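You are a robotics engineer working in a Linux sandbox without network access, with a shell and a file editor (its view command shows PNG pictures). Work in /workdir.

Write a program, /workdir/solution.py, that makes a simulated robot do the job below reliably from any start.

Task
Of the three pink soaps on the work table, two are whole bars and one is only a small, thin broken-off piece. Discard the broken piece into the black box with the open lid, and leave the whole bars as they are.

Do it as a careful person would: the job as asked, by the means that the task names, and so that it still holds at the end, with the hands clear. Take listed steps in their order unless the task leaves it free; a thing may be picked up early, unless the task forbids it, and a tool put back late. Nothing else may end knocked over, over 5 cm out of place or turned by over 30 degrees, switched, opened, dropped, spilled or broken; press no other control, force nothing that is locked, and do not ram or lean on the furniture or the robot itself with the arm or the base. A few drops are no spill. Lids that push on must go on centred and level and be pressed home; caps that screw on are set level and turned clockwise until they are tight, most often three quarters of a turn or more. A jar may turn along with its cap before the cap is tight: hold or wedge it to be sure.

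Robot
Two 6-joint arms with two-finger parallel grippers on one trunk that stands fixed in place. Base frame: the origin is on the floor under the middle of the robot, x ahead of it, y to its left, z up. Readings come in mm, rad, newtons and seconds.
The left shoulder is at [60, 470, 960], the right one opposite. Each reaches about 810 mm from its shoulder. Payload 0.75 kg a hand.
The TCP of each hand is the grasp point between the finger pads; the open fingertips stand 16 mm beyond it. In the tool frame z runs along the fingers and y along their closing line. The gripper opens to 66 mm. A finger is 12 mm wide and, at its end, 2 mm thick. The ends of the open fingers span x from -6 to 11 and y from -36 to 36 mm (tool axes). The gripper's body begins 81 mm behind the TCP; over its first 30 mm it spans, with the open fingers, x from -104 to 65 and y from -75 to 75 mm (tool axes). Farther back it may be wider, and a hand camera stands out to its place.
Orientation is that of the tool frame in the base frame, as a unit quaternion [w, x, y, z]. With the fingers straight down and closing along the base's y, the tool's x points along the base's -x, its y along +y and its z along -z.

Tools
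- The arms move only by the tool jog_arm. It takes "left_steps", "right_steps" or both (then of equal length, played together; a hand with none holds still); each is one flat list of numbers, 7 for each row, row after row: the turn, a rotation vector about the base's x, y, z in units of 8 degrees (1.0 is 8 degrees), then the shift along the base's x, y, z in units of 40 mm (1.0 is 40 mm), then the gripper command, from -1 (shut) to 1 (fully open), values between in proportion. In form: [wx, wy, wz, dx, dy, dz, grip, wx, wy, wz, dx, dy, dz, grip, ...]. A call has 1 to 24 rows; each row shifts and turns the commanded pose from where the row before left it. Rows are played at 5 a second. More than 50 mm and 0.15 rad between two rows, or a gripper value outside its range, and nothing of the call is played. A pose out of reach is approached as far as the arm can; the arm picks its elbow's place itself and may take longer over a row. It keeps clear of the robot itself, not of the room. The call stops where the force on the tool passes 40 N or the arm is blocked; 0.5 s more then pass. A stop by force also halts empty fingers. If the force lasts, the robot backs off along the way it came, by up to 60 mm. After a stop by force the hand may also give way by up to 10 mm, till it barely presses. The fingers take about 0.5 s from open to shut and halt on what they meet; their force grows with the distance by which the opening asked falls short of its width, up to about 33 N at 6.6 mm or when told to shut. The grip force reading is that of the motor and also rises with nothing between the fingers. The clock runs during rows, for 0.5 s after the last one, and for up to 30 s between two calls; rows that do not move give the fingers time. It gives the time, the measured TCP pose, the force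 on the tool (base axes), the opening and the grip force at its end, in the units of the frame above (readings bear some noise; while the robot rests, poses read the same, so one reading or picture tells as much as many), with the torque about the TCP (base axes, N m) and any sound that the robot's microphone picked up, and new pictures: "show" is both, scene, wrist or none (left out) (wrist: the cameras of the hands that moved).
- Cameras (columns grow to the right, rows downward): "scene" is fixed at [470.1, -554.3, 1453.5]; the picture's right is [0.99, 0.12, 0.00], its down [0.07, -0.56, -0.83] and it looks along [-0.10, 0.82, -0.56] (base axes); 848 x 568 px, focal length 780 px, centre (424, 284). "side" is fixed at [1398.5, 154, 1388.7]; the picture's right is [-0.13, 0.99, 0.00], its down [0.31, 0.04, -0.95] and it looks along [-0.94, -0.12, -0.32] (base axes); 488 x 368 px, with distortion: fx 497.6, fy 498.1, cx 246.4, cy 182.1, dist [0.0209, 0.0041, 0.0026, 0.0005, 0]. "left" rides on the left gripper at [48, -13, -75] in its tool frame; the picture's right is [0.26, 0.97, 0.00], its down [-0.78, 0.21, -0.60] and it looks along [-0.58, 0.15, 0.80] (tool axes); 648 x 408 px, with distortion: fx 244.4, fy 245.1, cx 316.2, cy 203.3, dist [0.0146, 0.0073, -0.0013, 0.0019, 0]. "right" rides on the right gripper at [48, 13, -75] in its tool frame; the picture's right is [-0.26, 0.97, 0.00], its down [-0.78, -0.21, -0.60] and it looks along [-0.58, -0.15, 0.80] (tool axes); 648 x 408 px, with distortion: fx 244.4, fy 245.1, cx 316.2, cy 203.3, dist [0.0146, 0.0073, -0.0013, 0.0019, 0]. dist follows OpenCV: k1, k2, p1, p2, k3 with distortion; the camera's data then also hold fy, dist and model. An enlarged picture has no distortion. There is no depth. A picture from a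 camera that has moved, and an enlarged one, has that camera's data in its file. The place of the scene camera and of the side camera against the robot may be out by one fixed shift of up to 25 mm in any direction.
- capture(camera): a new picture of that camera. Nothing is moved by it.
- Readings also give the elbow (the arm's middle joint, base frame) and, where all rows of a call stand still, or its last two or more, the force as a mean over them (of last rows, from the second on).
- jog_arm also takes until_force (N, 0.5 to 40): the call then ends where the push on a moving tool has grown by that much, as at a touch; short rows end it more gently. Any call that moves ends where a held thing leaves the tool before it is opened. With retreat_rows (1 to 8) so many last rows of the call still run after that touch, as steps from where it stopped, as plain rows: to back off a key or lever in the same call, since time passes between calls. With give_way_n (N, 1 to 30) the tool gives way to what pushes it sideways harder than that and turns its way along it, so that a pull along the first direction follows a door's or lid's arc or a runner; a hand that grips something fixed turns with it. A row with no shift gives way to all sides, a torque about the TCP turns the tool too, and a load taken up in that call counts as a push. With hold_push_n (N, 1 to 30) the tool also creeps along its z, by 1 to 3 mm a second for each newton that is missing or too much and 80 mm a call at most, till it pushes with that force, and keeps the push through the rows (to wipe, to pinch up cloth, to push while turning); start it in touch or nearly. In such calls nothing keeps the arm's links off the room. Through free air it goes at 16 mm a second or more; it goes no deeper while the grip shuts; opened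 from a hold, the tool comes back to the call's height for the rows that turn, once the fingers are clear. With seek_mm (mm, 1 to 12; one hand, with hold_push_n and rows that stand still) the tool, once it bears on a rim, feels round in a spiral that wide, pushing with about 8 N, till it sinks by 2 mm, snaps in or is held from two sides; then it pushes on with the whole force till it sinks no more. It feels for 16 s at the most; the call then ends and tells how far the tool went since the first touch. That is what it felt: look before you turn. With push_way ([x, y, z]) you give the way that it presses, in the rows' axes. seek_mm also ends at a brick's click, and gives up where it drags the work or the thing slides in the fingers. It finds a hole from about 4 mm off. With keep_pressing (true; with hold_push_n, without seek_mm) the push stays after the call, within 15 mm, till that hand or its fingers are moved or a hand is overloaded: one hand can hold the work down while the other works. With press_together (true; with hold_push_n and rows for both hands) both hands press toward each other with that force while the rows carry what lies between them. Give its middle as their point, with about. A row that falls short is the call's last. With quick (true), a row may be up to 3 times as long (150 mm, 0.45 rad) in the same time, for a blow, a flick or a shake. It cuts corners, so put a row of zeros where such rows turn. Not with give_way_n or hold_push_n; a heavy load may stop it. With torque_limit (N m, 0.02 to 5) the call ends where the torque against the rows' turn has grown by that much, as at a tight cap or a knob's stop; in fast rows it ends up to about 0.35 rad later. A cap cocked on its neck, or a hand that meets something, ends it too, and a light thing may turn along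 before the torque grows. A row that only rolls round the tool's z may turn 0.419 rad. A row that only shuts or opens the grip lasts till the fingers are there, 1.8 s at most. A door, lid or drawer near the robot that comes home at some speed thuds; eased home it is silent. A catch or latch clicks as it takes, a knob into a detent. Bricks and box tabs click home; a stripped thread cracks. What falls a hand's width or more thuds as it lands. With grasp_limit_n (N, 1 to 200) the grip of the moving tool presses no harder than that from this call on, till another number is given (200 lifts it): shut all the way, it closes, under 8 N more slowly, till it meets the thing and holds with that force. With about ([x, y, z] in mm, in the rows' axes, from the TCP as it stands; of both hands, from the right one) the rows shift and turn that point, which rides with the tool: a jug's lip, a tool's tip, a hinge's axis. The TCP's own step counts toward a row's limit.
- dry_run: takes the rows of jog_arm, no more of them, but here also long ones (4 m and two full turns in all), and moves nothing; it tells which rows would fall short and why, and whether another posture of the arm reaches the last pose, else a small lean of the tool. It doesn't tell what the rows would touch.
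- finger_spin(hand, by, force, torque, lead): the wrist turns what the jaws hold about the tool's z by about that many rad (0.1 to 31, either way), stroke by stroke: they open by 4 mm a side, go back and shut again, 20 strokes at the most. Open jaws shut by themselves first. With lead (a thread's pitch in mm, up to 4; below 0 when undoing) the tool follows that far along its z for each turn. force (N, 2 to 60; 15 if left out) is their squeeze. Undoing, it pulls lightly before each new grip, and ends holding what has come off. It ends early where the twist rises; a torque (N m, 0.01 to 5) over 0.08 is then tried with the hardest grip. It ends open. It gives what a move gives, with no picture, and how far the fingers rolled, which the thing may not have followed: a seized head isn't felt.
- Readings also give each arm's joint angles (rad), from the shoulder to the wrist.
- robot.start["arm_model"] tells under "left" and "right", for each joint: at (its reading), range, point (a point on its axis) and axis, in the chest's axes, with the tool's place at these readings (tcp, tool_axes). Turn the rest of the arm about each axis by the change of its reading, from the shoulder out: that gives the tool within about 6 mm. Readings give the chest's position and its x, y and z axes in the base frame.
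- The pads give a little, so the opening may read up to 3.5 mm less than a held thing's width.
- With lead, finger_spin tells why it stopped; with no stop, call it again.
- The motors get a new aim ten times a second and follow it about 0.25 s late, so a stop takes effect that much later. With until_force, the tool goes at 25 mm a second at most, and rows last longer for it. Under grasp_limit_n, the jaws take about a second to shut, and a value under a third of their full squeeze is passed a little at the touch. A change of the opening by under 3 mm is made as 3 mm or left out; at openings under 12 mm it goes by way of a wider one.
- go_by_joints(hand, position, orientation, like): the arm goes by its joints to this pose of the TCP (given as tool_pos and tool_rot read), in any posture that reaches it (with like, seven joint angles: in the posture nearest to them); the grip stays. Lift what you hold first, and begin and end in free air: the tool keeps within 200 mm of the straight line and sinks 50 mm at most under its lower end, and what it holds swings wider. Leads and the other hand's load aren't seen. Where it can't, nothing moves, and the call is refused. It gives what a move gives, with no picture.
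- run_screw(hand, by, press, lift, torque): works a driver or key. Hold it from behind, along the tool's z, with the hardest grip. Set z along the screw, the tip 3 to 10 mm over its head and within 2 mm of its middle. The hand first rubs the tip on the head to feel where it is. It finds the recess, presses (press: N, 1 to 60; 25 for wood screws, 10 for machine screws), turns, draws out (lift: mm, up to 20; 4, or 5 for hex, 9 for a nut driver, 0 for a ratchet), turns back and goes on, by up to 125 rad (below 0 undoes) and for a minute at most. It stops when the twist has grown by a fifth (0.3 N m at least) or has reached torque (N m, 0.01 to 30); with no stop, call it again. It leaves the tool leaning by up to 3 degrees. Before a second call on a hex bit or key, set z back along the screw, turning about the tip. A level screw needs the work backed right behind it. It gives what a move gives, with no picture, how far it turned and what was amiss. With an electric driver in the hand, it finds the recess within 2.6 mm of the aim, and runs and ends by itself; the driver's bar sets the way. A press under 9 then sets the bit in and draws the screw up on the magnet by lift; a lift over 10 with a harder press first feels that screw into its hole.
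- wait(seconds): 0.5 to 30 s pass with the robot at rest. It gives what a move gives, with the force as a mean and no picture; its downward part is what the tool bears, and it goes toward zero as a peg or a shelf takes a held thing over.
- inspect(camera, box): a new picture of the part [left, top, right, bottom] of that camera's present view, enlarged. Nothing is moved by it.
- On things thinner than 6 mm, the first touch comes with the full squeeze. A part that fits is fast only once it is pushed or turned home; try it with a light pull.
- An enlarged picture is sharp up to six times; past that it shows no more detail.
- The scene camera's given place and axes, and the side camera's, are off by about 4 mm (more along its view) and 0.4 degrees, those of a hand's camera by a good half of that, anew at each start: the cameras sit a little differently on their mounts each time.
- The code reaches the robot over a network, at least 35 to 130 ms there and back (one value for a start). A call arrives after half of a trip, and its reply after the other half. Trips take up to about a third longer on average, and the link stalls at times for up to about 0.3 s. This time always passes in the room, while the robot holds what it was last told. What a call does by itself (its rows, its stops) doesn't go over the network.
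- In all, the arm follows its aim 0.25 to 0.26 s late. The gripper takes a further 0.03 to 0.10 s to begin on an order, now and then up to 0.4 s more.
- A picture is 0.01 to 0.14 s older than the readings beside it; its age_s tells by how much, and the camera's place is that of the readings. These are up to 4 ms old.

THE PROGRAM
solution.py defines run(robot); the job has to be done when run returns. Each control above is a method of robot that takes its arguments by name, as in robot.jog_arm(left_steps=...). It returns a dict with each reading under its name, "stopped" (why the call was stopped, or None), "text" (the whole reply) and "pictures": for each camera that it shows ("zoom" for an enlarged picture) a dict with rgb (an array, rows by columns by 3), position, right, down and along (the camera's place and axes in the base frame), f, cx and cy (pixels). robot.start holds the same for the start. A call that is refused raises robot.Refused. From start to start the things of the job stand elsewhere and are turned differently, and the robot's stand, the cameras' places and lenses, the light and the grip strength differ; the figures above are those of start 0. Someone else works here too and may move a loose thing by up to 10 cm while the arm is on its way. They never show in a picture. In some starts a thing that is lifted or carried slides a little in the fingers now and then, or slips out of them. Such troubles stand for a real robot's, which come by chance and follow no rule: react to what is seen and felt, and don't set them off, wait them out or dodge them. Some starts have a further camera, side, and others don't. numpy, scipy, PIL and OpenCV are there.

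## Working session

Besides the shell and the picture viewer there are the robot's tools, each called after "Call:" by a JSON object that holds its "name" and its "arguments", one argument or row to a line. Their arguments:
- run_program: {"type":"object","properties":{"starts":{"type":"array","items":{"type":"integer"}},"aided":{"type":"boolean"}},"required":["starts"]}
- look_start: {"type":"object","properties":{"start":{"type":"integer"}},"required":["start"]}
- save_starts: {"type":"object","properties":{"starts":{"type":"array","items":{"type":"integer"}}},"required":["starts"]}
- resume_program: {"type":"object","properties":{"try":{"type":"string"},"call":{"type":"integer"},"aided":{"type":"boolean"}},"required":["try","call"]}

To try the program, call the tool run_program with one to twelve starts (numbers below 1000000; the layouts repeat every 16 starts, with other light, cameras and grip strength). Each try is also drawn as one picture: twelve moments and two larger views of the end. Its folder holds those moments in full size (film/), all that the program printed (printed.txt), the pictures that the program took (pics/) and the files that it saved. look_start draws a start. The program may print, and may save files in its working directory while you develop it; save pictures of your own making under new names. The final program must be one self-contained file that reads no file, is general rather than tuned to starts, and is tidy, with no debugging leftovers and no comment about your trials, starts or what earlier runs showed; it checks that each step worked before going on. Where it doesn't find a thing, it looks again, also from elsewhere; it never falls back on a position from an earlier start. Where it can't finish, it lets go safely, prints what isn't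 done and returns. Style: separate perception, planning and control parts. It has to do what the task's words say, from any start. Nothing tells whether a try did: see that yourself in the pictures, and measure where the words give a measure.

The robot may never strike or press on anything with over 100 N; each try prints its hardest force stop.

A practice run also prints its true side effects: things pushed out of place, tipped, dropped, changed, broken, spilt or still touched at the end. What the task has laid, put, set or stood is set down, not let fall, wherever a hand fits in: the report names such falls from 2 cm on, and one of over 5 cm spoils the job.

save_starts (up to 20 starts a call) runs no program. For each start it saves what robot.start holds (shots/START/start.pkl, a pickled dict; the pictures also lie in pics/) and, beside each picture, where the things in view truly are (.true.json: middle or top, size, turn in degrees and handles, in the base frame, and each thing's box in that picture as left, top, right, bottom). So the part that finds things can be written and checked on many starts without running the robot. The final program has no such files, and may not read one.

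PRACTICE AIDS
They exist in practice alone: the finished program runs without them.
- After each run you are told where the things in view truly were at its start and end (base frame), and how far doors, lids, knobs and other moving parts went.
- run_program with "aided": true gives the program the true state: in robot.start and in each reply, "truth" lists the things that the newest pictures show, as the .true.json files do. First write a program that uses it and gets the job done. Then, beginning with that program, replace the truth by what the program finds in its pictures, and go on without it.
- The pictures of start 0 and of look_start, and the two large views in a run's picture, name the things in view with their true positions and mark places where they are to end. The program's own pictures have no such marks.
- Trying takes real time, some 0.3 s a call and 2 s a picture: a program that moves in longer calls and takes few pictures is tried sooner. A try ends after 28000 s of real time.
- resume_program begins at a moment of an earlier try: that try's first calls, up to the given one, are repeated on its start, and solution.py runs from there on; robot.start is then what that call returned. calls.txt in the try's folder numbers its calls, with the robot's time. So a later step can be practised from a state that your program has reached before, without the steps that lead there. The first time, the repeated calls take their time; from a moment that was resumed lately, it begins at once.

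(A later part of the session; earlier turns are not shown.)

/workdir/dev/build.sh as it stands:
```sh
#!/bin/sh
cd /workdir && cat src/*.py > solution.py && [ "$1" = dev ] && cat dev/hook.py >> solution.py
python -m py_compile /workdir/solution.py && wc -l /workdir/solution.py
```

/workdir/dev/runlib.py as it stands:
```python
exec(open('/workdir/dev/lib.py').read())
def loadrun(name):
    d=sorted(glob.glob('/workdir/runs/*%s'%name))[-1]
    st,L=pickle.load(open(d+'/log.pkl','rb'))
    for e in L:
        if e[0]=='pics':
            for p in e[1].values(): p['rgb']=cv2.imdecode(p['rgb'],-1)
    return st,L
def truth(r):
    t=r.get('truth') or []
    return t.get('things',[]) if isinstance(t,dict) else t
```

View /workdir/dev/inbox_016.png

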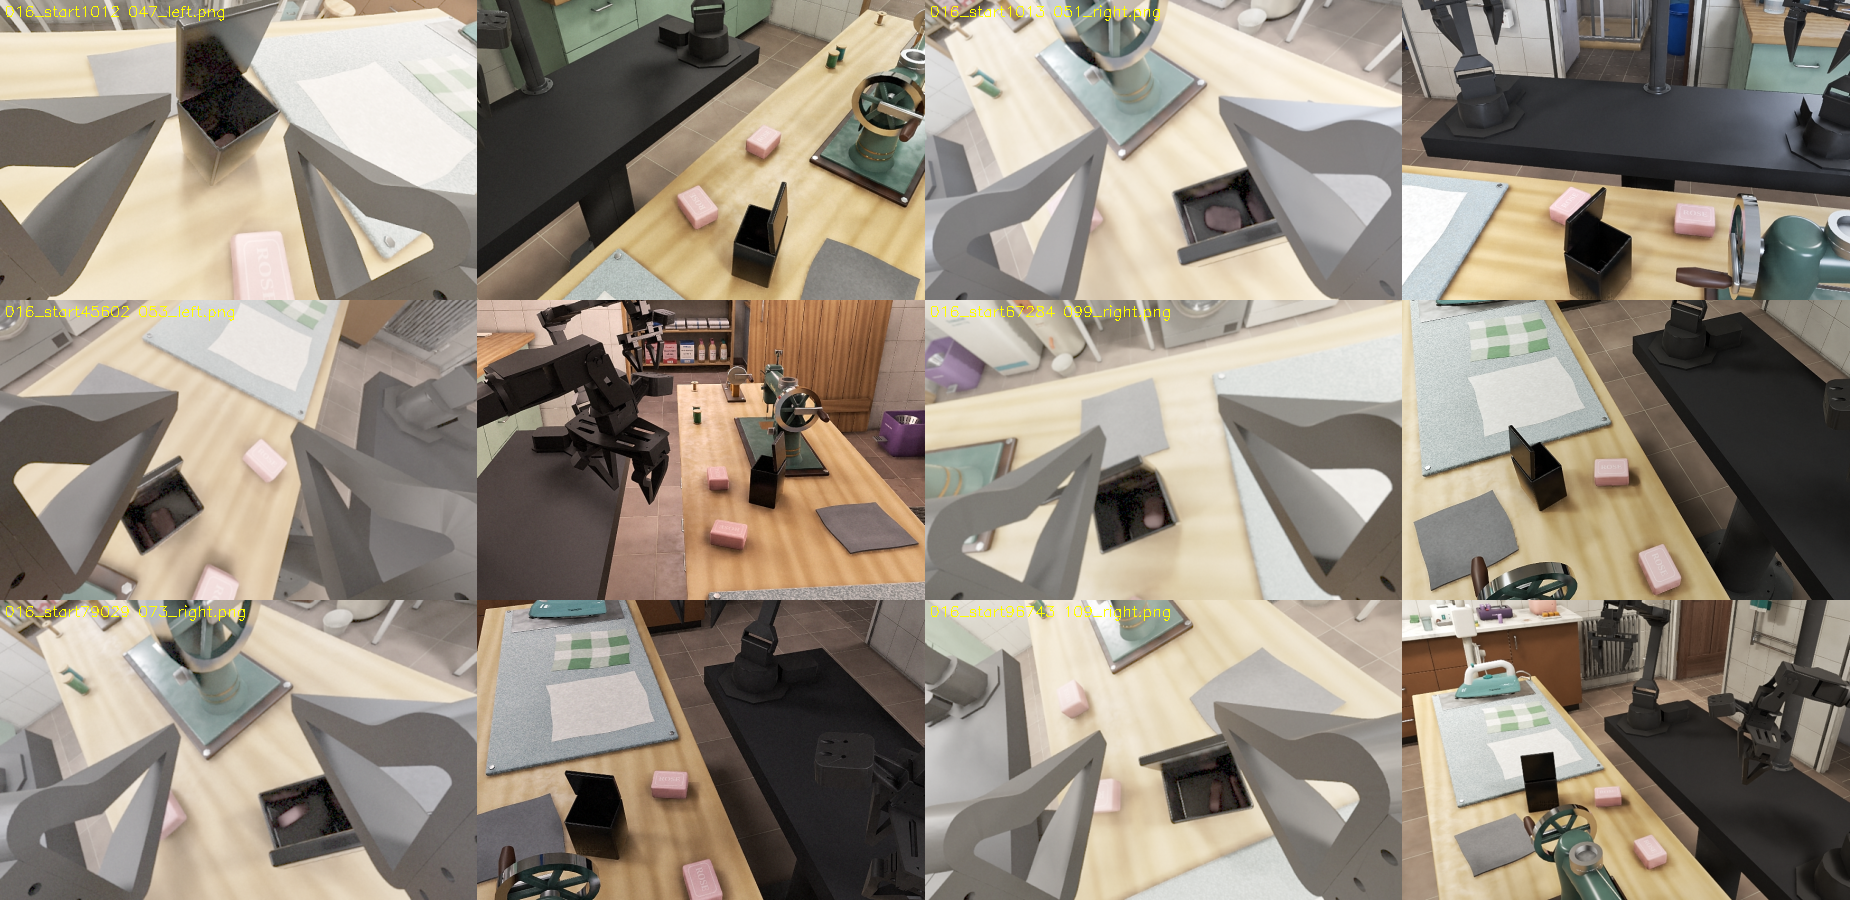

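View /workdir/runs/016_start67284/film.png

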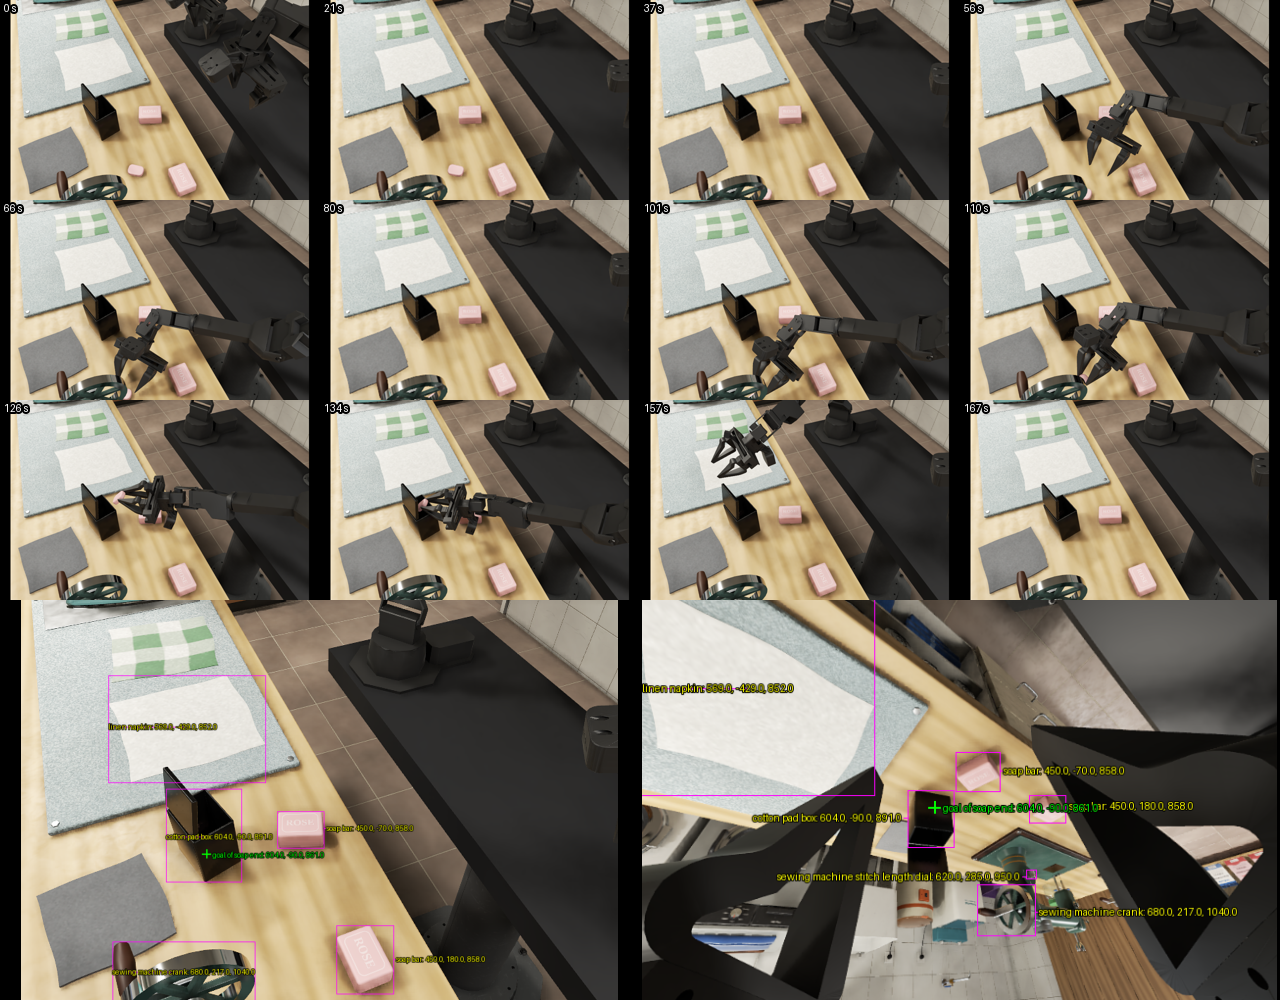

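View /workdir/runs/016_start96743/film.png

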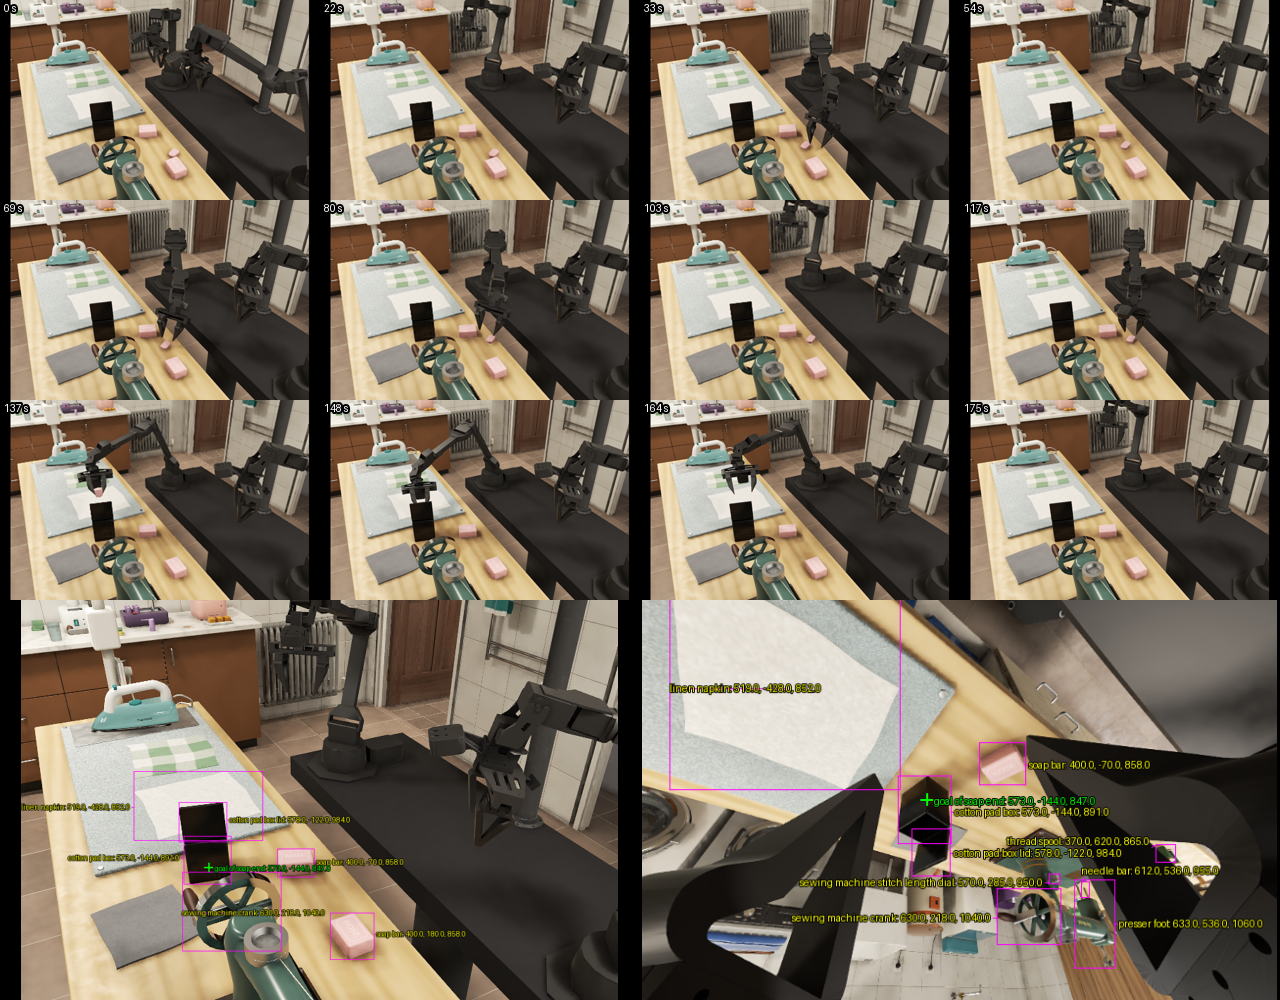

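```bash
cd /workdir && python - <<'E'
import cv2, numpy as np, os
def sheet(d,names,out):
    ims=[]
    for n in names:
        im=cv2.resize(cv2.imread(f'{d}/pics/{n}.png'),(540,340),interpolation=cv2.INTER_AREA)
        cv2.putText(im,n,(4,16),0,0.55,(0,255,255),1); ims.append(im)
    cv2.imwrite(out,np.vstack([np.hstack(ims[i:i+3]) for i in range(0,len(ims),3)]))
sheet('runs/016_start67284',['027_left','030_left','034_left','038_left','041_left','042_scene','056_left','062_left','065_left'],'dev/s67284.png')
sheet('runs/016_start96743',['034_right','038_right','041_right','044_right','045_scene','050_right','051_scene','073_right','077_right'],'dev/s96743.png')
E
sed -n 20,48p runs/016_start67284/calls.txt | tr '\n' ';'; echo; sed -n 28,50p runs/016_start96743/calls.txt | tr '\n' ';'; echo; cat dev/hook.py; cat dev/replay.py
```

```text
20 38.2 s capture;21 51.3 s jog_arm;22 55.5 s jog_arm;23 56.3 s jog_arm;24 56.3 s capture;25 57.8 s jog_arm;26 58.6 s jog_arm;27 58.6 s capture;28 60.7 s jog_arm;29 61.9 s jog_arm;30 62.6 s jog_arm;31 62.7 s capture;32 64.3 s jog_arm;33 65.5 s jog_arm;34 66.3 s jog_arm;35 66.3 s capture;36 67.8 s jog_arm;37 68.5 s jog_arm;38 68.6 s capture;39 70.5 s jog_arm;40 72.0 s jog_arm;41 74.0 s jog_arm;42 75.2 s jog_arm;43 79.7 s jog_arm;44 80.5 s jog_arm;45 80.6 s capture;46 80.6 s capture;47 93.1 s jog_arm;48 97.3 s jog_arm;
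28 64.3 s jog_arm;29 64.4 s capture;30 66.5 s jog_arm;31 67.7 s jog_arm;32 68.5 s jog_arm;33 68.6 s capture;34 70.3 s jog_arm;35 71.0 s jog_arm;36 71.2 s capture;37 72.6 s jog_arm;38 73.4 s jog_arm;39 73.5 s capture;40 75.2 s jog_arm;41 77.5 s jog_arm;42 79.6 s jog_arm;43 80.4 s jog_arm;44 80.5 s capture;45 86.0 s jog_arm;46 89.8 s jog_arm;47 90.6 s jog_arm;48 90.7 s capture;49 90.8 s capture;50 102.5 s jog_arm;

# ---- development logging ----
import pickle as _pickle, time as _time, traceback as _tb
_LOG = []
_NOTES = []
_S = {}
np.set_printoptions(precision=1, suppress=True, linewidth=200)
def _note(*a):
    _NOTES.append("%6.1f " % _S.get("t", 0) + " ".join(("%.2f" % x) if isinstance(x, float) else str(x) for x in a))
_jog0, _obs0, _run0 = Arms._jog, World.observe, run
def _jog(self, steps, show="none"):
    try:
        _jog0(self, steps, show)
    finally:
        _S["t"] = self.reading["time_s"]; _S["arms"] = self
        _LOG.append(("jog", {h: s.copy() for h, s in steps.items()}, {h: (a.p, a.R) for h, a in self.aim.items()},
                     {k: v for k, v in self.reading.items() if k != "pictures"},
                     {h: (self.pose(h).p, self.pose(h).R) for h in HANDS}))
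Arms._jog = _jog
_pic0 = Arms.pictures
def _pictures(self, cameras):
    out = _pic0(self, cameras)
    _S["k"] = _S.get("k", 0) + 1
    _LOG.append(("pics", {c: {**p, "rgb": cv2.imencode(".png", np.ascontiguousarray(p["rgb"]))[1]} for c, p in out.items()},
                 {k: v for k, v in self.reading.items() if k != "pictures"}))
    return out
Arms.pictures = _pictures
def _doubt(self, hand, read, name):
    rows = self._mapping(hand, read)[:3] - self._mapping(name)[:3]
    return float(np.sqrt(np.linalg.eigvalsh(rows @ self._covariance @ rows.T)[-1]))
_loo0 = World._loosen
def _loosen(self, name, spread):
    if name in ("scene", "side") or (name in HANDS and spread[0] > 10): _note("AFRESH", name)
    _loo0(self, name, spread)
World._loosen = _loosen
def _observe(self, views, names=tuple(SHAPES), thorough=False):
    t0 = _time.process_time(); before = dict(self.things)
    _obs0(self, views, names, thorough)
    job = _S["job"]
    _LOG.append(("obs", [(v.camera, v.frame.p, v.frame.R, v.offset.shift, v.offset.rotvec, np.packbits(v.open)) for v in views],
                 {n: (t.p.copy(), t.yaw) for n, t in self.things.items()}, list(names), thorough, _time.process_time() - t0,
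                 job.held and (job.held.hand, job.held.load.p, job.held.load.R), {h: (job.arms.pose(h).p, job.arms.pose(h).R) for h in HANDS}))
    h = [v for v in views if v.camera in HANDS]
    _note("look", _S.get("k", 0), "".join(v.camera[0] for v in views), "T" if thorough else "-", "%.1fs" % (_time.process_time() - t0),
          "new", [n for n, t in self.things.items() if before.get(n) is not t], "gone", [n for n in before if n not in self.things],
          " ".join("%s:%s" % (n[0] + n[-1], "/".join("%.2f" % self.sight(v.camera, n) for v in views)) for n in ("piece", "box", "machine") if n in self.things),
          "wit", "".join(sorted(c[:2] for c in self.things["box"].witnesses)) if "box" in self.things else "", "doubt", " ".join("%.1f" % _doubt(self, v.camera, v.mount, n) for v in h for n in ("piece", "box") if n in self.things))
World.observe = _observe
def _wrap(cls, name, show):
    f = getattr(cls, name)
    def g(*a, **k):
        t0 = _time.process_time(); out = f(*a, **k)
        _note(name, "%.1fs" % (_time.process_time() - t0), *show(a, out)); return out
    setattr(cls, name, g)
def _plan(a, p):
    P = p.pose(); h = p.gripper.hand
    return (h, "cost", p.cost, "open %.0f tilt %.0f" % (p.gripper.opening, np.degrees(np.arccos(-P.R[2, 2]))), "cam", "up" if P.R[2, 0] > 0 else "down", "rel", p.tool.p,
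            "str", float(a[0].world.arms[h].stretch(P)), "clr", float(a[0].clearance(p.gripper, P[None], True)[0]))
for _n in ("grasp", "release", "set_down"): _wrap(Planner, _n, _plan)
_wrap(Planner, "choose", lambda a, o: (o[0].gripper.hand, o[0].cost, "direct" if o[1] else "RELAY"))
_wrap(Planner, "viewpoint", lambda a, o: (a[1].hand, len(a[2]), o[0], o[1].p))
_wrap(Planner, "route", lambda a, o: (a[1].hand, o[1], "len %.0f" % np.linalg.norm(np.diff(o[0].p, axis=0), axis=1).sum(), "clr", float(a[0].clearance(a[1], Pose(np.array([a[0].world.true_pose(a[1].hand, o[0][i]).p for i in range(0, 200, 8)]), np.array([a[0].world.true_pose(a[1].hand, o[0][i]).R for i in range(0, 200, 8)]))).min())))
_wrap(World, "pink_in_box", lambda a, o: (a[1], o, "of", 4 * int(a[0].visible(a[1], box_floor(a[0].things["box"], 2.0)).sum())))
_wrap(Arms, "settle", lambda a, o: (o, "miss", a[0].pose(a[1]).step_to(a[2]) * [1, 1, 1, 57, 57, 57], "F", np.array(a[0].reading[a[1] + "_force"])))
_wrap(Arms, "set_opening", lambda a, o: (a[1], float(a[2]), float(a[0].opening(a[1]))))
_fl0 = fit_load
def fit_load(view, load):
    out = _fl0(view, load)
    if out is not load: _note("load", load.p + load.R @ PIECE.core, "->", out.p + out.R @ PIECE.core, "turned", np.degrees(load.step_to(out)[3:]))
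    return out
_init0 = Job.__init__
def _init(self, robot):
    _init0(self, robot); _S["job"] = self
Job.__init__ = _init
_print0 = print
def print(*a):
    _note("PRINT", *a); _print0("[%.0f s]" % _S.get("t", 0), *a)
def run(robot):
    try:
        _run0(robot)
    except Exception:
        print(_tb.format_exc()[-900:])
    finally:
        _pickle.dump((robot.start, _LOG), open("log.pkl", "wb"))
        open("notes.txt", "w").write("\n".join(_NOTES) + "\n")
# replays all looks of logged runs through the present perception; prints only what is amiss
exec(open('/workdir/dev/runlib.py').read())
import time
drop=sys.argv[1].split(',')
def wrong(w,known):
    out=[]; es={}
    for n,t in w.things.items():
        c=[x for x in known if x.shape is t.shape]
        if not c:
            if t.shape is not MACHINE: out.append(n+' PHANTOM')
            continue
        x=min(c,key=lambda x:np.linalg.norm(x.p-t.p)); per=360 if t.shape in(BOX,MACHINE) else 180
        es[n]=np.r_[(t.p-x.p)[:2],(np.degrees(t.yaw-x.yaw)+per/2)%per-per/2]
    m=np.median([e[:2] for n,e in es.items() if n!='machine'],0)
    for n,e in es.items():
        e=e-np.r_[m,0]
        if np.linalg.norm(e[:2])>(12 if n=='machine' else 5) or abs(e[2])>5: out.append('%s off %s'%(n,e.round()))
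    return out+[n+' NONE' for n in SHAPES if n not in w.things and n!='piece']
for name in sys.argv[2:]:
    st,L=loadrun(name); w=World(st); known={}; t0=time.process_time()
    def learn(r):
        for t in truth(r):
            if 'crank' in t['name']: known['m']=Thing(MACHINE,np.array(t['pivot'][:2]+[840.]),0.)
            for x in true_things([t]):
                key=x.shape.name+(' a' if x.shape is BAR and abs(abs(t['yaw'])-90)<30 else ''); known[key]=x
    learn(st)
    for c in [c for c in ('scene','side','left','right') if c in st['pictures'] and c not in drop]: w.observe([w.view(c,st['pictures'][c],st)])
    P=[(e,L[i+1]) for i,e in enumerate(L[:-1]) if e[0]=='pics' and L[i+1][0]=='obs']
    lines=[]; bs=[]
    for k,(e,o) in enumerate(P[:26]):
        vs=[w.view(c,p,e[2]) for c,p in e[1].items() if c not in drop]; learn(e[2]); before=dict(w.things)
        if o[6]:
            for v in vs: v.hide(w.true_pose(o[6][0],tool_pose(e[2],o[6][0])).then(Pose(*o[6][1:])).apply(PIECE.hulls[0]))
        w.observe(vs,o[3],o[4])
        new=[n for n,t in w.things.items() if before.get(n) is not t and k and n!='machine']; gone=[n for n in before if n not in w.things and not (n=='piece' and o[6])]
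        if o[6] and 'box' in w.things: bs.append('/'.join('%d'%round(100*w.sight(v.camera,'box')) for v in vs))
        bad=wrong(w,list(known.values()))
        if new or gone or bad: lines.append('   look %d t=%.0f new %s gone %s %s'%(k+1,e[2]['time_s'],new,gone,bad))
    print(name+' %.0fs '%(time.process_time()-t0)+' '.join(bs),*lines[:8],sep='\n' if lines else ' ',flush=True)
```

View /workdir/dev/s67284.png

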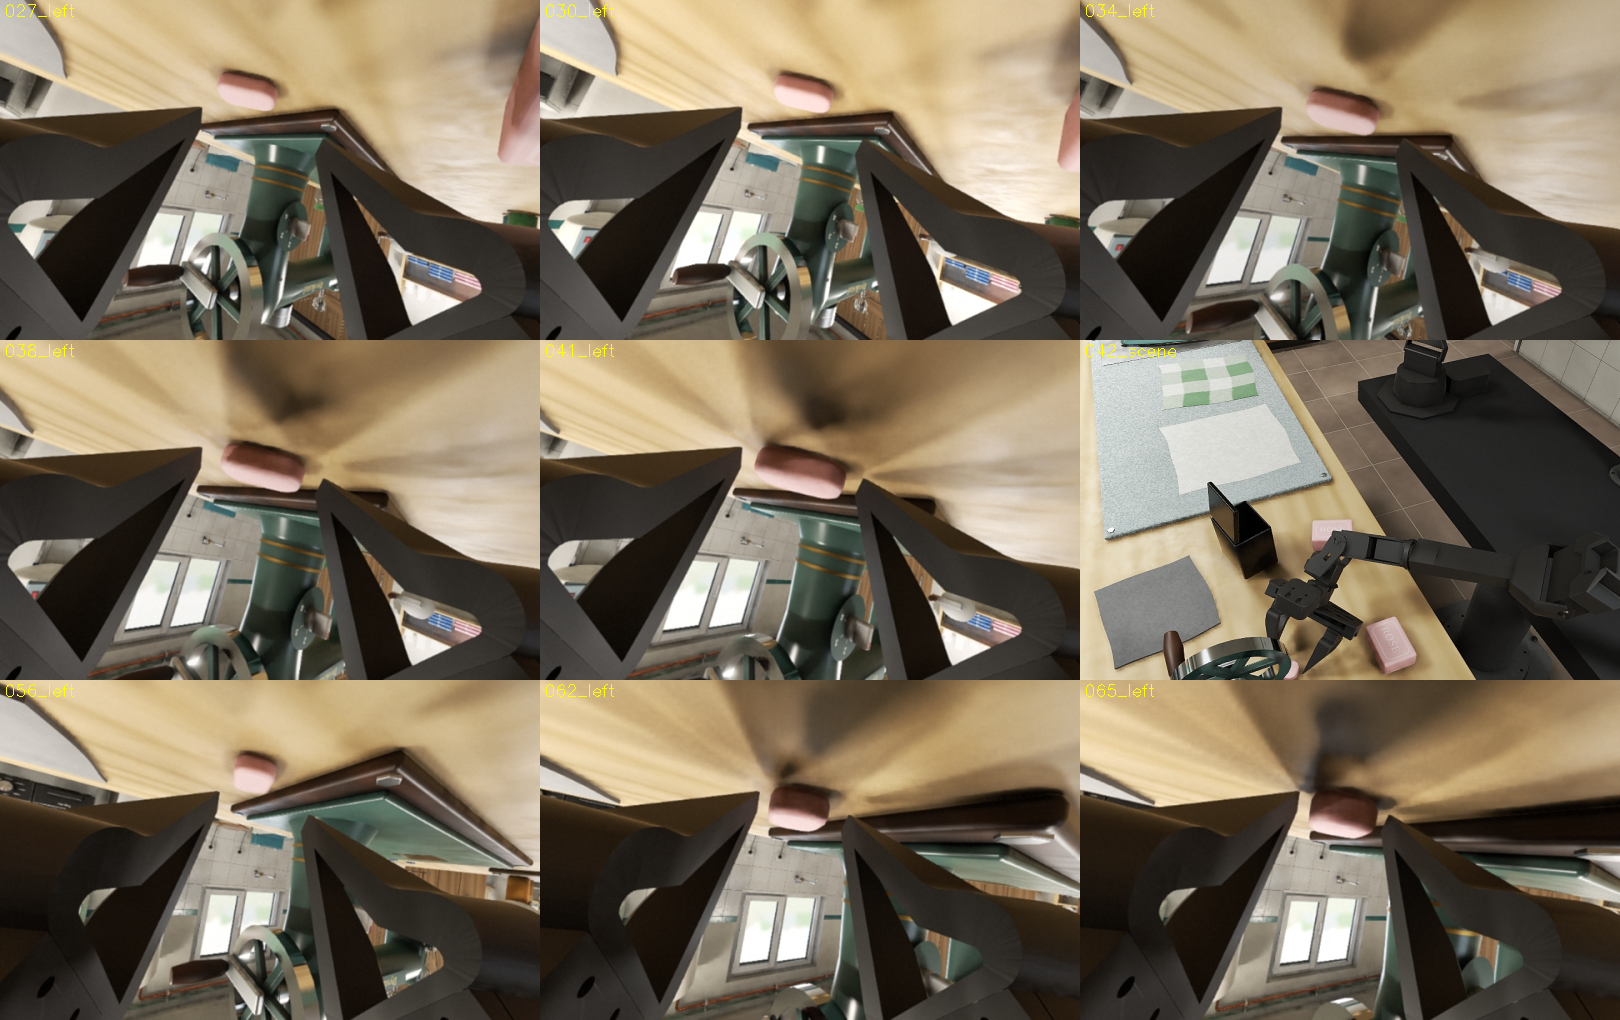

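View /workdir/dev/s96743.png

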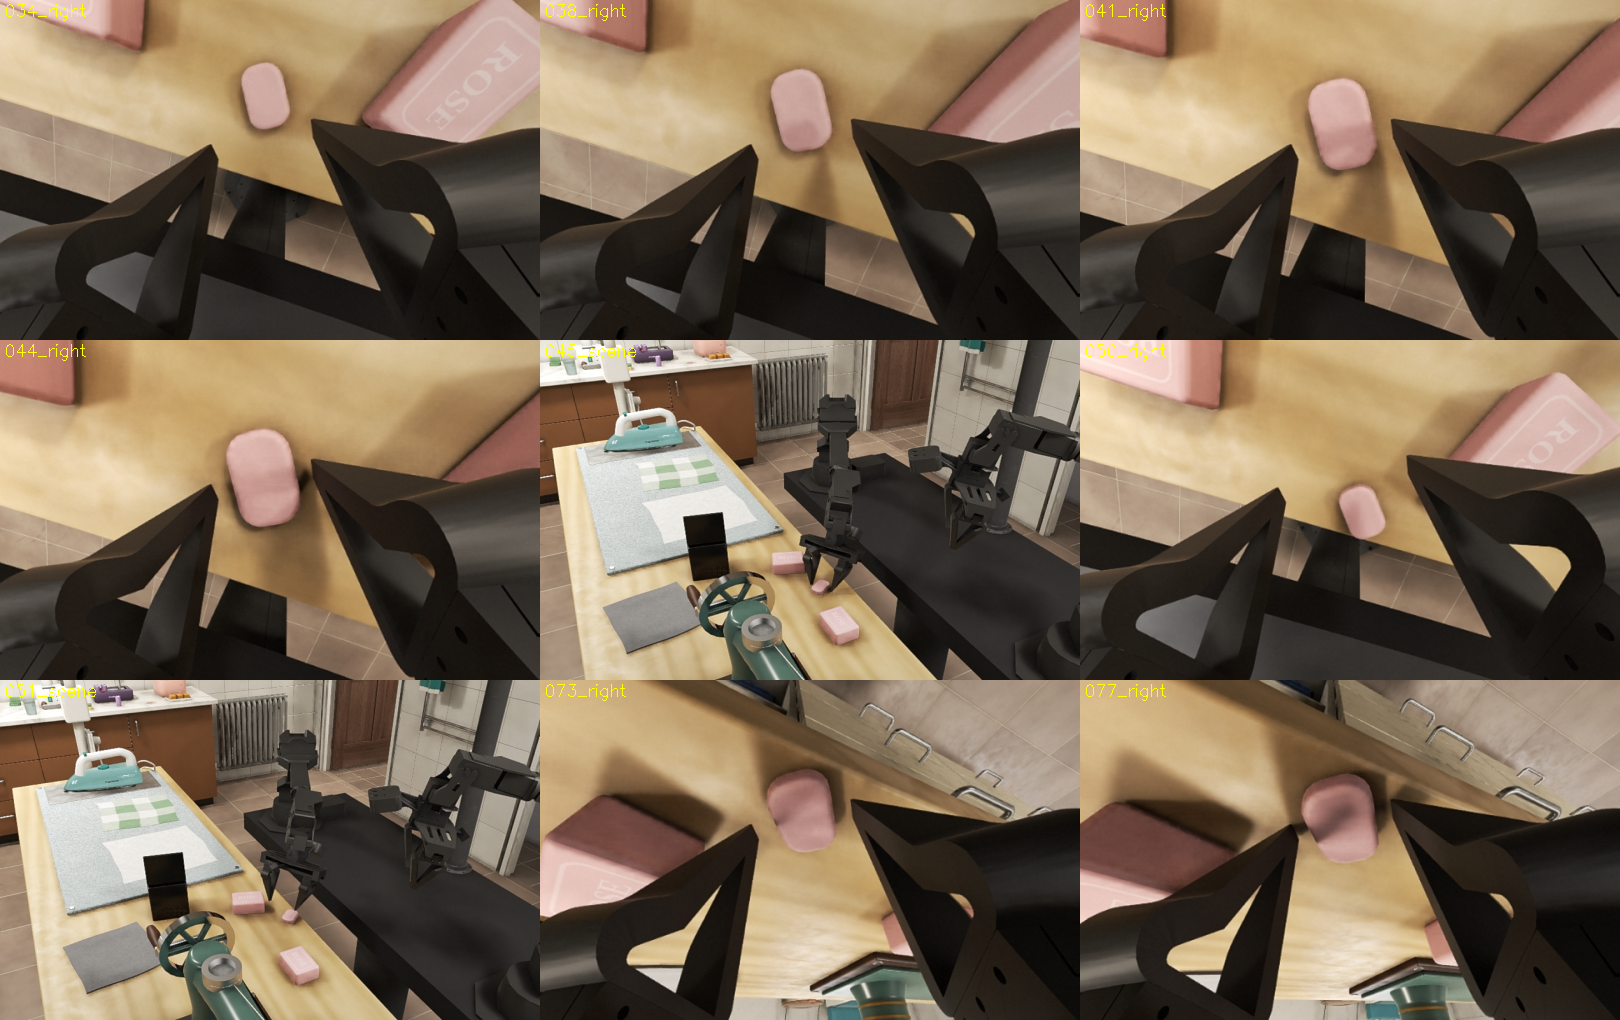

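```bash
cd /workdir && rm -rf dev/src_016 && cp -r src dev/src_016 && sh dev/build.sh dev && cat dev/runlib.py && cat dev/acc.py && cat dev/track.py
```

```text
1629 /workdir/solution.py
exec(open('/workdir/dev/lib.py').read())
def loadrun(name):
    d=sorted(glob.glob('/workdir/runs/*%s'%name))[-1]
    st,L=pickle.load(open(d+'/log.pkl','rb'))
    for e in L:
        if e[0]=='pics':
            for p in e[1].values(): p['rgb']=cv2.imdecode(p['rgb'],-1)
    return st,L
def truth(r):
    t=r.get('truth') or []
    return t.get('things',[]) if isinstance(t,dict) else t
exec(open('/workdir/dev/runlib.py').read())
for name in sys.argv[1:]:
  st,L=loadrun(name); k=0; r=st; print('==',name)
  for e in L:
    if e[0]=='pics': k+=1; r=e[2]
    if e[0]!='obs': continue
    T=truth(r); tb=[t for t in T if t['name']=='cotton pad box']; tp=[t for t in T if t['name']=='soap end']
    est=e[2]; line='%2d t=%3.0f'%(k,r['time_s'])
    ref=[]
    for n,(p,y) in est.items():
        c=[np.array(t['centre'][:2]+[840.]) for t in T if t['name']=={'box':'cotton pad box'}.get(n,'soap bar' if 'bar' in n else '')]
        if c:
            d=min((p-x for x in c),key=np.linalg.norm)
            if np.linalg.norm(d)<40: ref.append((n,d))
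    if not ref: continue
    common=dict(ref).get('box',ref[0][1])
    line+=' box/common %s'%common
    if tb and 'box' in est: line+=' byaw %.1f'%((np.degrees(est['box'][1])-tb[0]['yaw']+180)%360-180)
    if tp:
        c=np.array(tp[0]['centre'])
        if e[6]:
            P=Pose(*e[7][e[6][0]]).then(Pose(*e[6][1:])); pc=P.apply(PIECE.core[None])[0]
            line+=' HELD err %s tilt est %.0f true %s'%(pc-c-common,np.degrees(np.arccos(abs(P.R[2,2]))),tp[0]['tilt'])
            if tb: line+=' true in box frame %s'%Thing(BOX,np.array(tb[0]['centre'][:2]+[840.]),np.radians(tb[0]['yaw'])).pose.local(c)
        elif 'piece' in est: line+=' piece err %s true %s %s'%(est['piece'][0]+[0,0,7]-c-common,c,tp[0]['tilt'])
        else: line+=' no piece; true %s'%c
    print(line)
exec(open('/workdir/dev/runlib.py').read())
st,L=loadrun(sys.argv[1])
K={h:Kinematics(st,h) for h in HANDS}; last={h:K[h].joints(tool_pose(st,h)) for h in HANDS}
for e in L:
    if e[0]=='obs': print('   obs %.1fs'%e[5])
    if e[0]!='jog': continue
    r=e[3]
    for h,s in e[1].items():
        aim=Pose(*e[2][h]); m=tool_pose(r,h); q=K[h].joints(m)
        print('%5.1f %s n=%2d pos %s aim-meas %s | dq(mrad) %s lag %s F %s w %.1f %s'%(r['time_s'],h[0],len(s),m.p,aim.p-m.p,np.round(1000*(q-last[h])).astype(int),np.round(1000*(K[h].joints(aim)-q)).astype(int),np.round(r[h+'_force']).astype(int),r[h+'_gripper_width'],[k for k in r if 'sound' in k or 'heard' in k]))
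        last[h]=q
```

Call:
{"name": "run_program", "arguments": {
  "starts": [67284,96743],
  "aided": true
}}

```text
start 67284: the program ran to its end; ended at 103 s after 70 calls; force stops 0; side effects: none; picture: runs/017_start67284/film.png
truly, at the start (base frame, mm): soap end middle [559.0, 101.0, 847.0], turned 55.0 degrees; cotton pad box middle [605.0, -91.0, 891.0], turned -74.0 degrees; soap bar middle [450.0, 180.0, 858.0], turned 90.0 degrees; soap bar middle [450.0, -70.0, 858.0], turned 160.0 degrees; sewing machine stitch length dial middle [620.0, 285.0, 950.0], turned to 0.0 degrees (shut 0.0, open 120.0); cotton pad box lid middle [627.0, -85.0, 984.0], turned to 80.0 degrees (shut 0.0, open 80.0); sewing machine crank middle [680.0, 217.0, 1040.0], turned to -0.0 degrees (shut 0.0, open 360.0)
truly, at the end (base frame, mm): soap end middle [607.0, -101.0, 860.0], turned -57.0 degrees; cotton pad box middle [605.0, -91.0, 891.0], turned -74.0 degrees; soap bar middle [450.0, 180.0, 858.0], turned 90.0 degrees; sewing machine stitch length dial middle [620.0, 285.0, 950.0], turned to 0.0 degrees (shut 0.0, open 120.0); soap bar middle [450.0, -70.0, 858.0], turned 160.0 degrees; sewing machine crank middle [680.0, 217.0, 1040.0], turned to -0.0 degrees (shut 0.0, open 360.0); linen napkin middle [569.0, -429.0, 852.0], its own corners [[709.0, -558.0, 853.0], [699.0, -298.0, 853.0], [436.0, -304.0, 853.0], [446.0, -564.0, 853.0]], 100% lying open
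truly, parts that move: sewing machine stitch length dial turns from 0 (shut) to 120 (open) degrees: 0 at the start, 0 to 0 on the way, 0 at the end; cotton pad box lid turns from 0 (shut) to 80 (open) degrees: 80 at the start, 80 to 80 on the way, 80 at the end; sewing machine crank turns from 0 (shut) to 360 (open) degrees: -0 at the start, -0 to -0 on the way, -0 at the end; work table notions top drawer slides from 0 (shut) to 350 (open) mm: 0 at the start, 0 to 0 on the way, 0 at the end; needle bar slides from 0 (shut) to 22 (open) mm: 0 at the start, 0 to 0 on the way, 0 at the end; presser foot slides from 0 (shut) to 25 (open) mm: 0 at the start, 0 to 0 on the way, 0 at the end
[103 s] Done: the broken piece lies in the box, and the hands are clear.

start 96743: the program ran to its end; ended at 83 s after 54 calls; force stops 0; side effects: none; picture: runs/017_start96743/film.png
truly, at the start (base frame, mm): soap end middle [362.0, 97.0, 847.0], turned -62.0 degrees; cotton pad box middle [573.0, -144.0, 891.0], turned -12.0 degrees; soap bar middle [400.0, -70.0, 858.0], turned 160.0 degrees; cotton pad box lid middle [578.0, -121.0, 984.0], turned to 80.0 degrees (shut 0.0, open 80.0); soap bar middle [400.0, 180.0, 858.0], turned 90.0 degrees; sewing machine crank middle [630.0, 218.0, 1040.0], turned to -0.0 degrees (shut 0.0, open 360.0); sewing machine stitch length dial middle [570.0, 285.0, 950.0], turned to 0.0 degrees (shut 0.0, open 120.0); linen napkin middle [519.0, -428.0, 852.0], its own corners [[659.0, -558.0, 853.0], [649.0, -297.0, 853.0], [386.0, -304.0, 853.0], [396.0, -564.0, 853.0]], 100% lying open
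truly, at the end (base frame, mm): cotton pad box middle [573.0, -143.0, 891.0], turned -13.0 degrees; soap bar middle [400.0, 180.0, 858.0], turned 90.0 degrees; sewing machine stitch length dial middle [570.0, 285.0, 950.0], turned to 0.0 degrees (shut 0.0, open 120.0); sewing machine crank middle [630.0, 218.0, 1040.0], turned to -0.0 degrees (shut 0.0, open 360.0); cotton pad box lid middle [578.0, -121.0, 984.0], turned to 80.0 degrees (shut 0.0, open 80.0); soap bar middle [400.0, -70.0, 858.0], turned 160.0 degrees; linen napkin middle [519.0, -428.0, 852.0], its own corners [[659.0, -558.0, 853.0], [649.0, -297.0, 853.0], [386.0, -304.0, 853.0], [396.0, -564.0, 853.0]], 100% lying open; thread spool middle [370.0, 620.0, 865.0], turned 90.0 degrees; presser foot middle [633.0, 536.0, 1060.0], slid to 0.0 (shut 0.0, open 25.0)
truly, parts that move: cotton pad box lid turns from 0 (shut) to 80 (open) degrees: 80 at the start, 80 to 80 on the way, 80 at the end; sewing machine crank turns from 0 (shut) to 360 (open) degrees: -0 at the start, -0 to -0 on the way, -0 at the end; sewing machine stitch length dial turns from 0 (shut) to 120 (open) degrees: 0 at the start, 0 to 0 on the way, 0 at the end; needle bar slides from 0 (shut) to 22 (open) mm: 0 at the start, 0 to 0 on the way, 0 at the end; presser foot slides from 0 (shut) to 25 (open) mm: 0 at the start, 0 to 0 on the way, 0 at the end; work table notions top drawer slides from 0 (shut) to 350 (open) mm: 0 at the start, 0 to 0 on the way, 0 at the end
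[83 s] Done: the broken piece lies in the box, and the hands are clear.
```

```bash
cd /workdir && sh dev/build.sh && cmp solution.py dev/solution_final_candidate_1.py && echo restored; cat runs/016_start67284/pics/041_left.json; echo; cat runs/016_start67284/pics/042_scene.json; echo; cat dev/lib.py; cat runs/017_start67284/notes.txt | cut -c1-200 | head -70
```

```text
1544 /workdir/solution.py
restored
{"position": [534.0, 77.4, 879.6], "right": [-0.7021, 0.673, -0.2326], "down": [-0.1057, 0.2246, 0.9687], "along": [0.7042, 0.7047, -0.0866], "f": 244.4, "cx": 316.2, "cy": 203.3, "fy": 245.1, "dist": [0.0146, 0.0073, -0.0013, 0.0019, 0], "model": "radial", "age_s": 0.02}
{"position": [630.0, 456.6, 1571.0], "right": [-0.9279, 0.3729, 0.0], "down": [0.273, 0.6794, -0.6811], "along": [-0.254, -0.632, -0.7322], "f": 750.3, "cx": 424.0, "cy": 284.0, "age_s": 0.086}
import glob,sys,pickle,json
exec(''.join(open(f).read() for f in sorted(glob.glob('/workdir/src/*.py'))))
sys.path.insert(0,'/workdir/dev')
from common import load
np.set_printoptions(precision=1,suppress=True,linewidth=200)
def true_things(T):
    out=[]
    for t in T:
        if t['name'] in('soap end','soap bar','cotton pad box'):
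            sh={'soap end':PIECE,'soap bar':BAR,'cotton pad box':BOX}[t['name']]
            out.append(Thing(sh,np.array(t['centre'][:2]+[840.]),np.radians(t['yaw']+(90 if sh is PIECE else 0))))
    return out
def overlay(v,things,k=1,gamma=0.7):
    im=(255*(v.rgb[:,:,::-1]/255.)**gamma).astype(np.uint8)
    im=cv2.resize(im,None,fx=k,fy=k,interpolation=cv2.INTER_CUBIC)
    cs,_=cv2.findContours(v.open,cv2.RETR_LIST,cv2.CHAIN_APPROX_SIMPLE)
    cv2.drawContours(im,[(c*k).astype(np.int32) for c in cs],-1,(255,128,0),1)
    for t in things:
        for _,px in v.hulls(t):
            cv2.polylines(im,[np.round(np.clip((px+.5)*k-.5,-3000,3000)*16).astype(np.int32)],True,{'piece':(0,0,255),'bar':(0,255,0),'box':(0,255,255)}.get(t.shape.name,(255,0,255)),1,cv2.LINE_AA,4)
    return im
def sheet(ims,cols,fn='/workdir/dev/v.png',size=None):
    if size: ims=[cv2.resize(i,size,interpolation=cv2.INTER_AREA) for i in ims]
    while len(ims)%cols: ims.append(np.zeros_like(ims[0]))
    cv2.imwrite(fn,np.vstack([np.hstack(ims[i:i+cols]) for i in range(0,len(ims),cols)]))
def errors(w,T,skip=()):
    tr=true_things(T); out={}
    cr=[t for t in T if 'crank' in t['name']]
    if cr: tr.append(Thing(MACHINE,np.array(cr[0]['pivot'][:2]+[840.]),0.))
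    for n,t in w.things.items():
        c=[x for x in tr if x.shape is t.shape]
        if not c: continue
        x=min(c,key=lambda x:np.linalg.norm(x.p-t.p))
        per=360 if t.shape in(BOX,MACHINE) else 180
        out[n]=np.r_[t.p-x.p,(np.degrees(t.yaw-x.yaw)+per/2)%per-per/2]
    m=np.median([e[:2] for n,e in out.items() if n!='machine'],0) if out else np.zeros(2)
    return ' '.join(['common %s'%m]+['%s%s'%(n[0]+n[-1],np.round(out[n]-np.r_[m,0,0]).astype(int)) if n in out else n+':NONE' for n in SHAPES if n not in skip])
   0.0 look 0 s - 0.9s new ['bar 1', 'bar 2', 'box', 'piece'] gone [] pe:1.00 bx:0.51 wit sc doubt 
   0.0 look 0 s - 0.3s new [] gone [] pe:1.00 bx:0.61 wit scsi doubt 
   0.0 look 0 l - 0.2s new ['machine'] gone [] pe:1.00 bx:0.00 me:0.36 wit scsi doubt 7.7 7.2
   0.0 look 0 r - 0.1s new [] gone [] pe:0.00 bx:0.61 me:0.00 wit riscsi doubt 7.1 7.1
   0.0 route 0.0s left True len 161 clr 40.00
   4.0 route 0.0s right True len 218 clr 40.00
   7.6 look 1 sslr T 5.9s new [] gone [] pe:1.00/1.00/1.00/0.94 bx:0.53/0.63/0.48/0.69 me:0.00/0.04/0.38/0.52 wit leriscsi doubt 5.0 5.1 4.7 4.4
   7.6 grasp 0.5s left cost 0.46 open 51 tilt 22 cam down rel [ 4.  -0.1 19.6] str 0.91 clr 16.30
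   7.6 grasp 0.1s right cost 7.99 open 66 tilt 51 cam down rel [ 0.7 12.6 18.1] str 0.97 clr 1.85
   7.6 release 2.1s left cost 2.95 open 31 tilt 92 cam down rel [-27.7 -19.1 126.5] str 0.93 clr 9.04
   7.6 release 2.6s right cost 0.79 open 46 tilt 42 cam up rel [  0.7 -24.7 127.3] str 0.88 clr 14.91
   7.6 choose 5.4s left 3.41 direct
  20.6 set_opening 0.0s left 51.00 51.00
  20.6 route 0.0s left True len 405 clr 27.12
  25.1 look 2 sl - 0.2s new [] gone [] pe:0.54/0.97 bx:0.33/0.00 me:0.00/0.00 wit leriscsi doubt 1.7 1.9
  26.7 settle 0.0s True miss [-0.2  0.5  0.4  0.3  0.   0.5] F [-17.1  11.7  -2.6]
  27.4 look 3 sl - 0.2s new [] gone [] pe:0.48/0.97 bx:0.33/0.00 me:0.00/0.00 wit leriscsi doubt 1.3 1.6
  29.5 settle 0.0s True miss [-0.1 -1.5  0.3 -0.2  0.  -0.1] F [-13.1  10.8   0.8]
  30.3 look 4 sl - 0.2s new [] gone [] pe:0.00/0.97 bx:0.36/0.00 me:0.00/0.00 wit leriscsi doubt 1.0 1.7
  32.0 settle 0.0s True miss [ 0.7 -0.4 -0.  -0.3 -0.3 -0.2] F [-15.5  12.    1.4]
  32.8 look 5 sl - 0.2s new [] gone [] pe:0.00/0.97 bx:0.37/0.00 me:0.00/0.00 wit leriscsi doubt 0.8 1.8
  36.7 settle 0.0s True miss [-1.8 -0.  -0.2  0.1  0.2 -0.2] F [ 5.4 -3.9  3. ]
  37.4 look 6 sl - 0.2s new [] gone [] pe:0.00/0.94 bx:0.40/0.00 me:0.00/0.00 wit leriscsi doubt 0.7 1.9
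  37.4 settle 0.0s False miss [-1.3 -0.1 -0.2  0.   0.2 -0.2] F [ 5.2 -3.7  3. ]
  39.2 set_opening 0.0s left 0.00 29.80
  42.0 look 7 sl - 0.1s new [] gone ['piece'] bx:0.33/0.00 me:0.00/0.00 wit leriscsi doubt 2.2
  42.0 route 0.9s left True len 315 clr 21.67
  50.7 look 8 sl - 0.1s new [] gone [] bx:0.54/0.35 me:0.00/0.00 wit leriscsi doubt 2.5
  52.2 settle 0.0s True miss [ 1.4  1.3  0.9  0.  -0.3  0.4] F [-10.   15.3   4.7]
  52.9 look 9 sl - 0.1s new [] gone [] bx:0.53/0.36 me:0.00/0.00 wit leriscsi doubt 2.3
  55.2 settle 0.0s True miss [ 3.2  1.   2.   0.4  0.3 -0. ] F [-12.6  16.5   3.3]
  55.9 look 10 sl - 0.1s new [] gone [] bx:0.39/0.20 me:0.00/0.00 wit leriscsi doubt 2.1
  57.6 settle 0.0s True miss [-0.3 -0.3  0.7 -0.2 -0.   0. ] F [-14.2  17.8   3.7]
  58.4 look 11 sl - 0.1s new [] gone [] bx:0.32/0.20 me:0.00/0.00 wit leriscsi doubt 1.5
  59.8 settle 0.0s True miss [-1.8 -0.6  0.3 -0.1  0.1 -0.1] F [-15.1  18.5   4.4]
  60.6 look 12 sl - 0.1s new [] gone [] bx:0.29/0.20 me:0.00/0.00 wit leriscsi doubt 1.6
  63.2 settle 0.0s True miss [ 0.7  1.1  1.9  0.3 -0.1 -0.1] F [ 7.  -7.4  1.5]
  63.9 look 13 sl - 0.1s new [] gone [] bx:0.29/0.15 me:0.00/0.00 wit leriscsi doubt 1.7
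  72.3 settle 0.0s True miss [-1.1 -0.2  0.2 -0.1  0.2 -0. ] F [ 2.7 -5.6 -7.3]
  73.7 set_opening 0.0s left 43.30 43.70
  76.8 set_opening 0.0s left 66.00 65.80
  77.6 look 14 sl T 0.8s new [] gone [] bx:0.50/0.51 me:0.00/0.00 wit leriscsi doubt 1.2
  77.6 pink_in_box 0.0s left 0.00 of 0
  77.6 viewpoint 0.2s left 48 3.22 [ 543.8  -29.1 1096.8]
  77.6 viewpoint 0.2s right 48 0.94 [ 620.4 -122.4 1075.6]
  77.6 route 0.0s left True len 609 clr 40.00
  85.7 route 0.0s right True len 418 clr 40.00
  93.6 look 15 sr T 1.2s new [] gone [] bx:0.54/0.69 me:0.00/0.11 wit leriscsi doubt 2.9
  93.6 pink_in_box 0.0s right 964.00 of 4408
  93.6 pink_in_box 0.0s right 964.00 of 4408
  93.6 route 0.0s right True len 412 clr 40.00
 102.9 look 16 sslr T 5.3s new [] gone [] bx:0.53/0.65/0.50/0.65 me:0.00/0.07/0.38/0.50 wit leriscsi doubt 4.4 4.0
 102.9 PRINT Done: the broken piece lies in the box, and the hands are clear.
```

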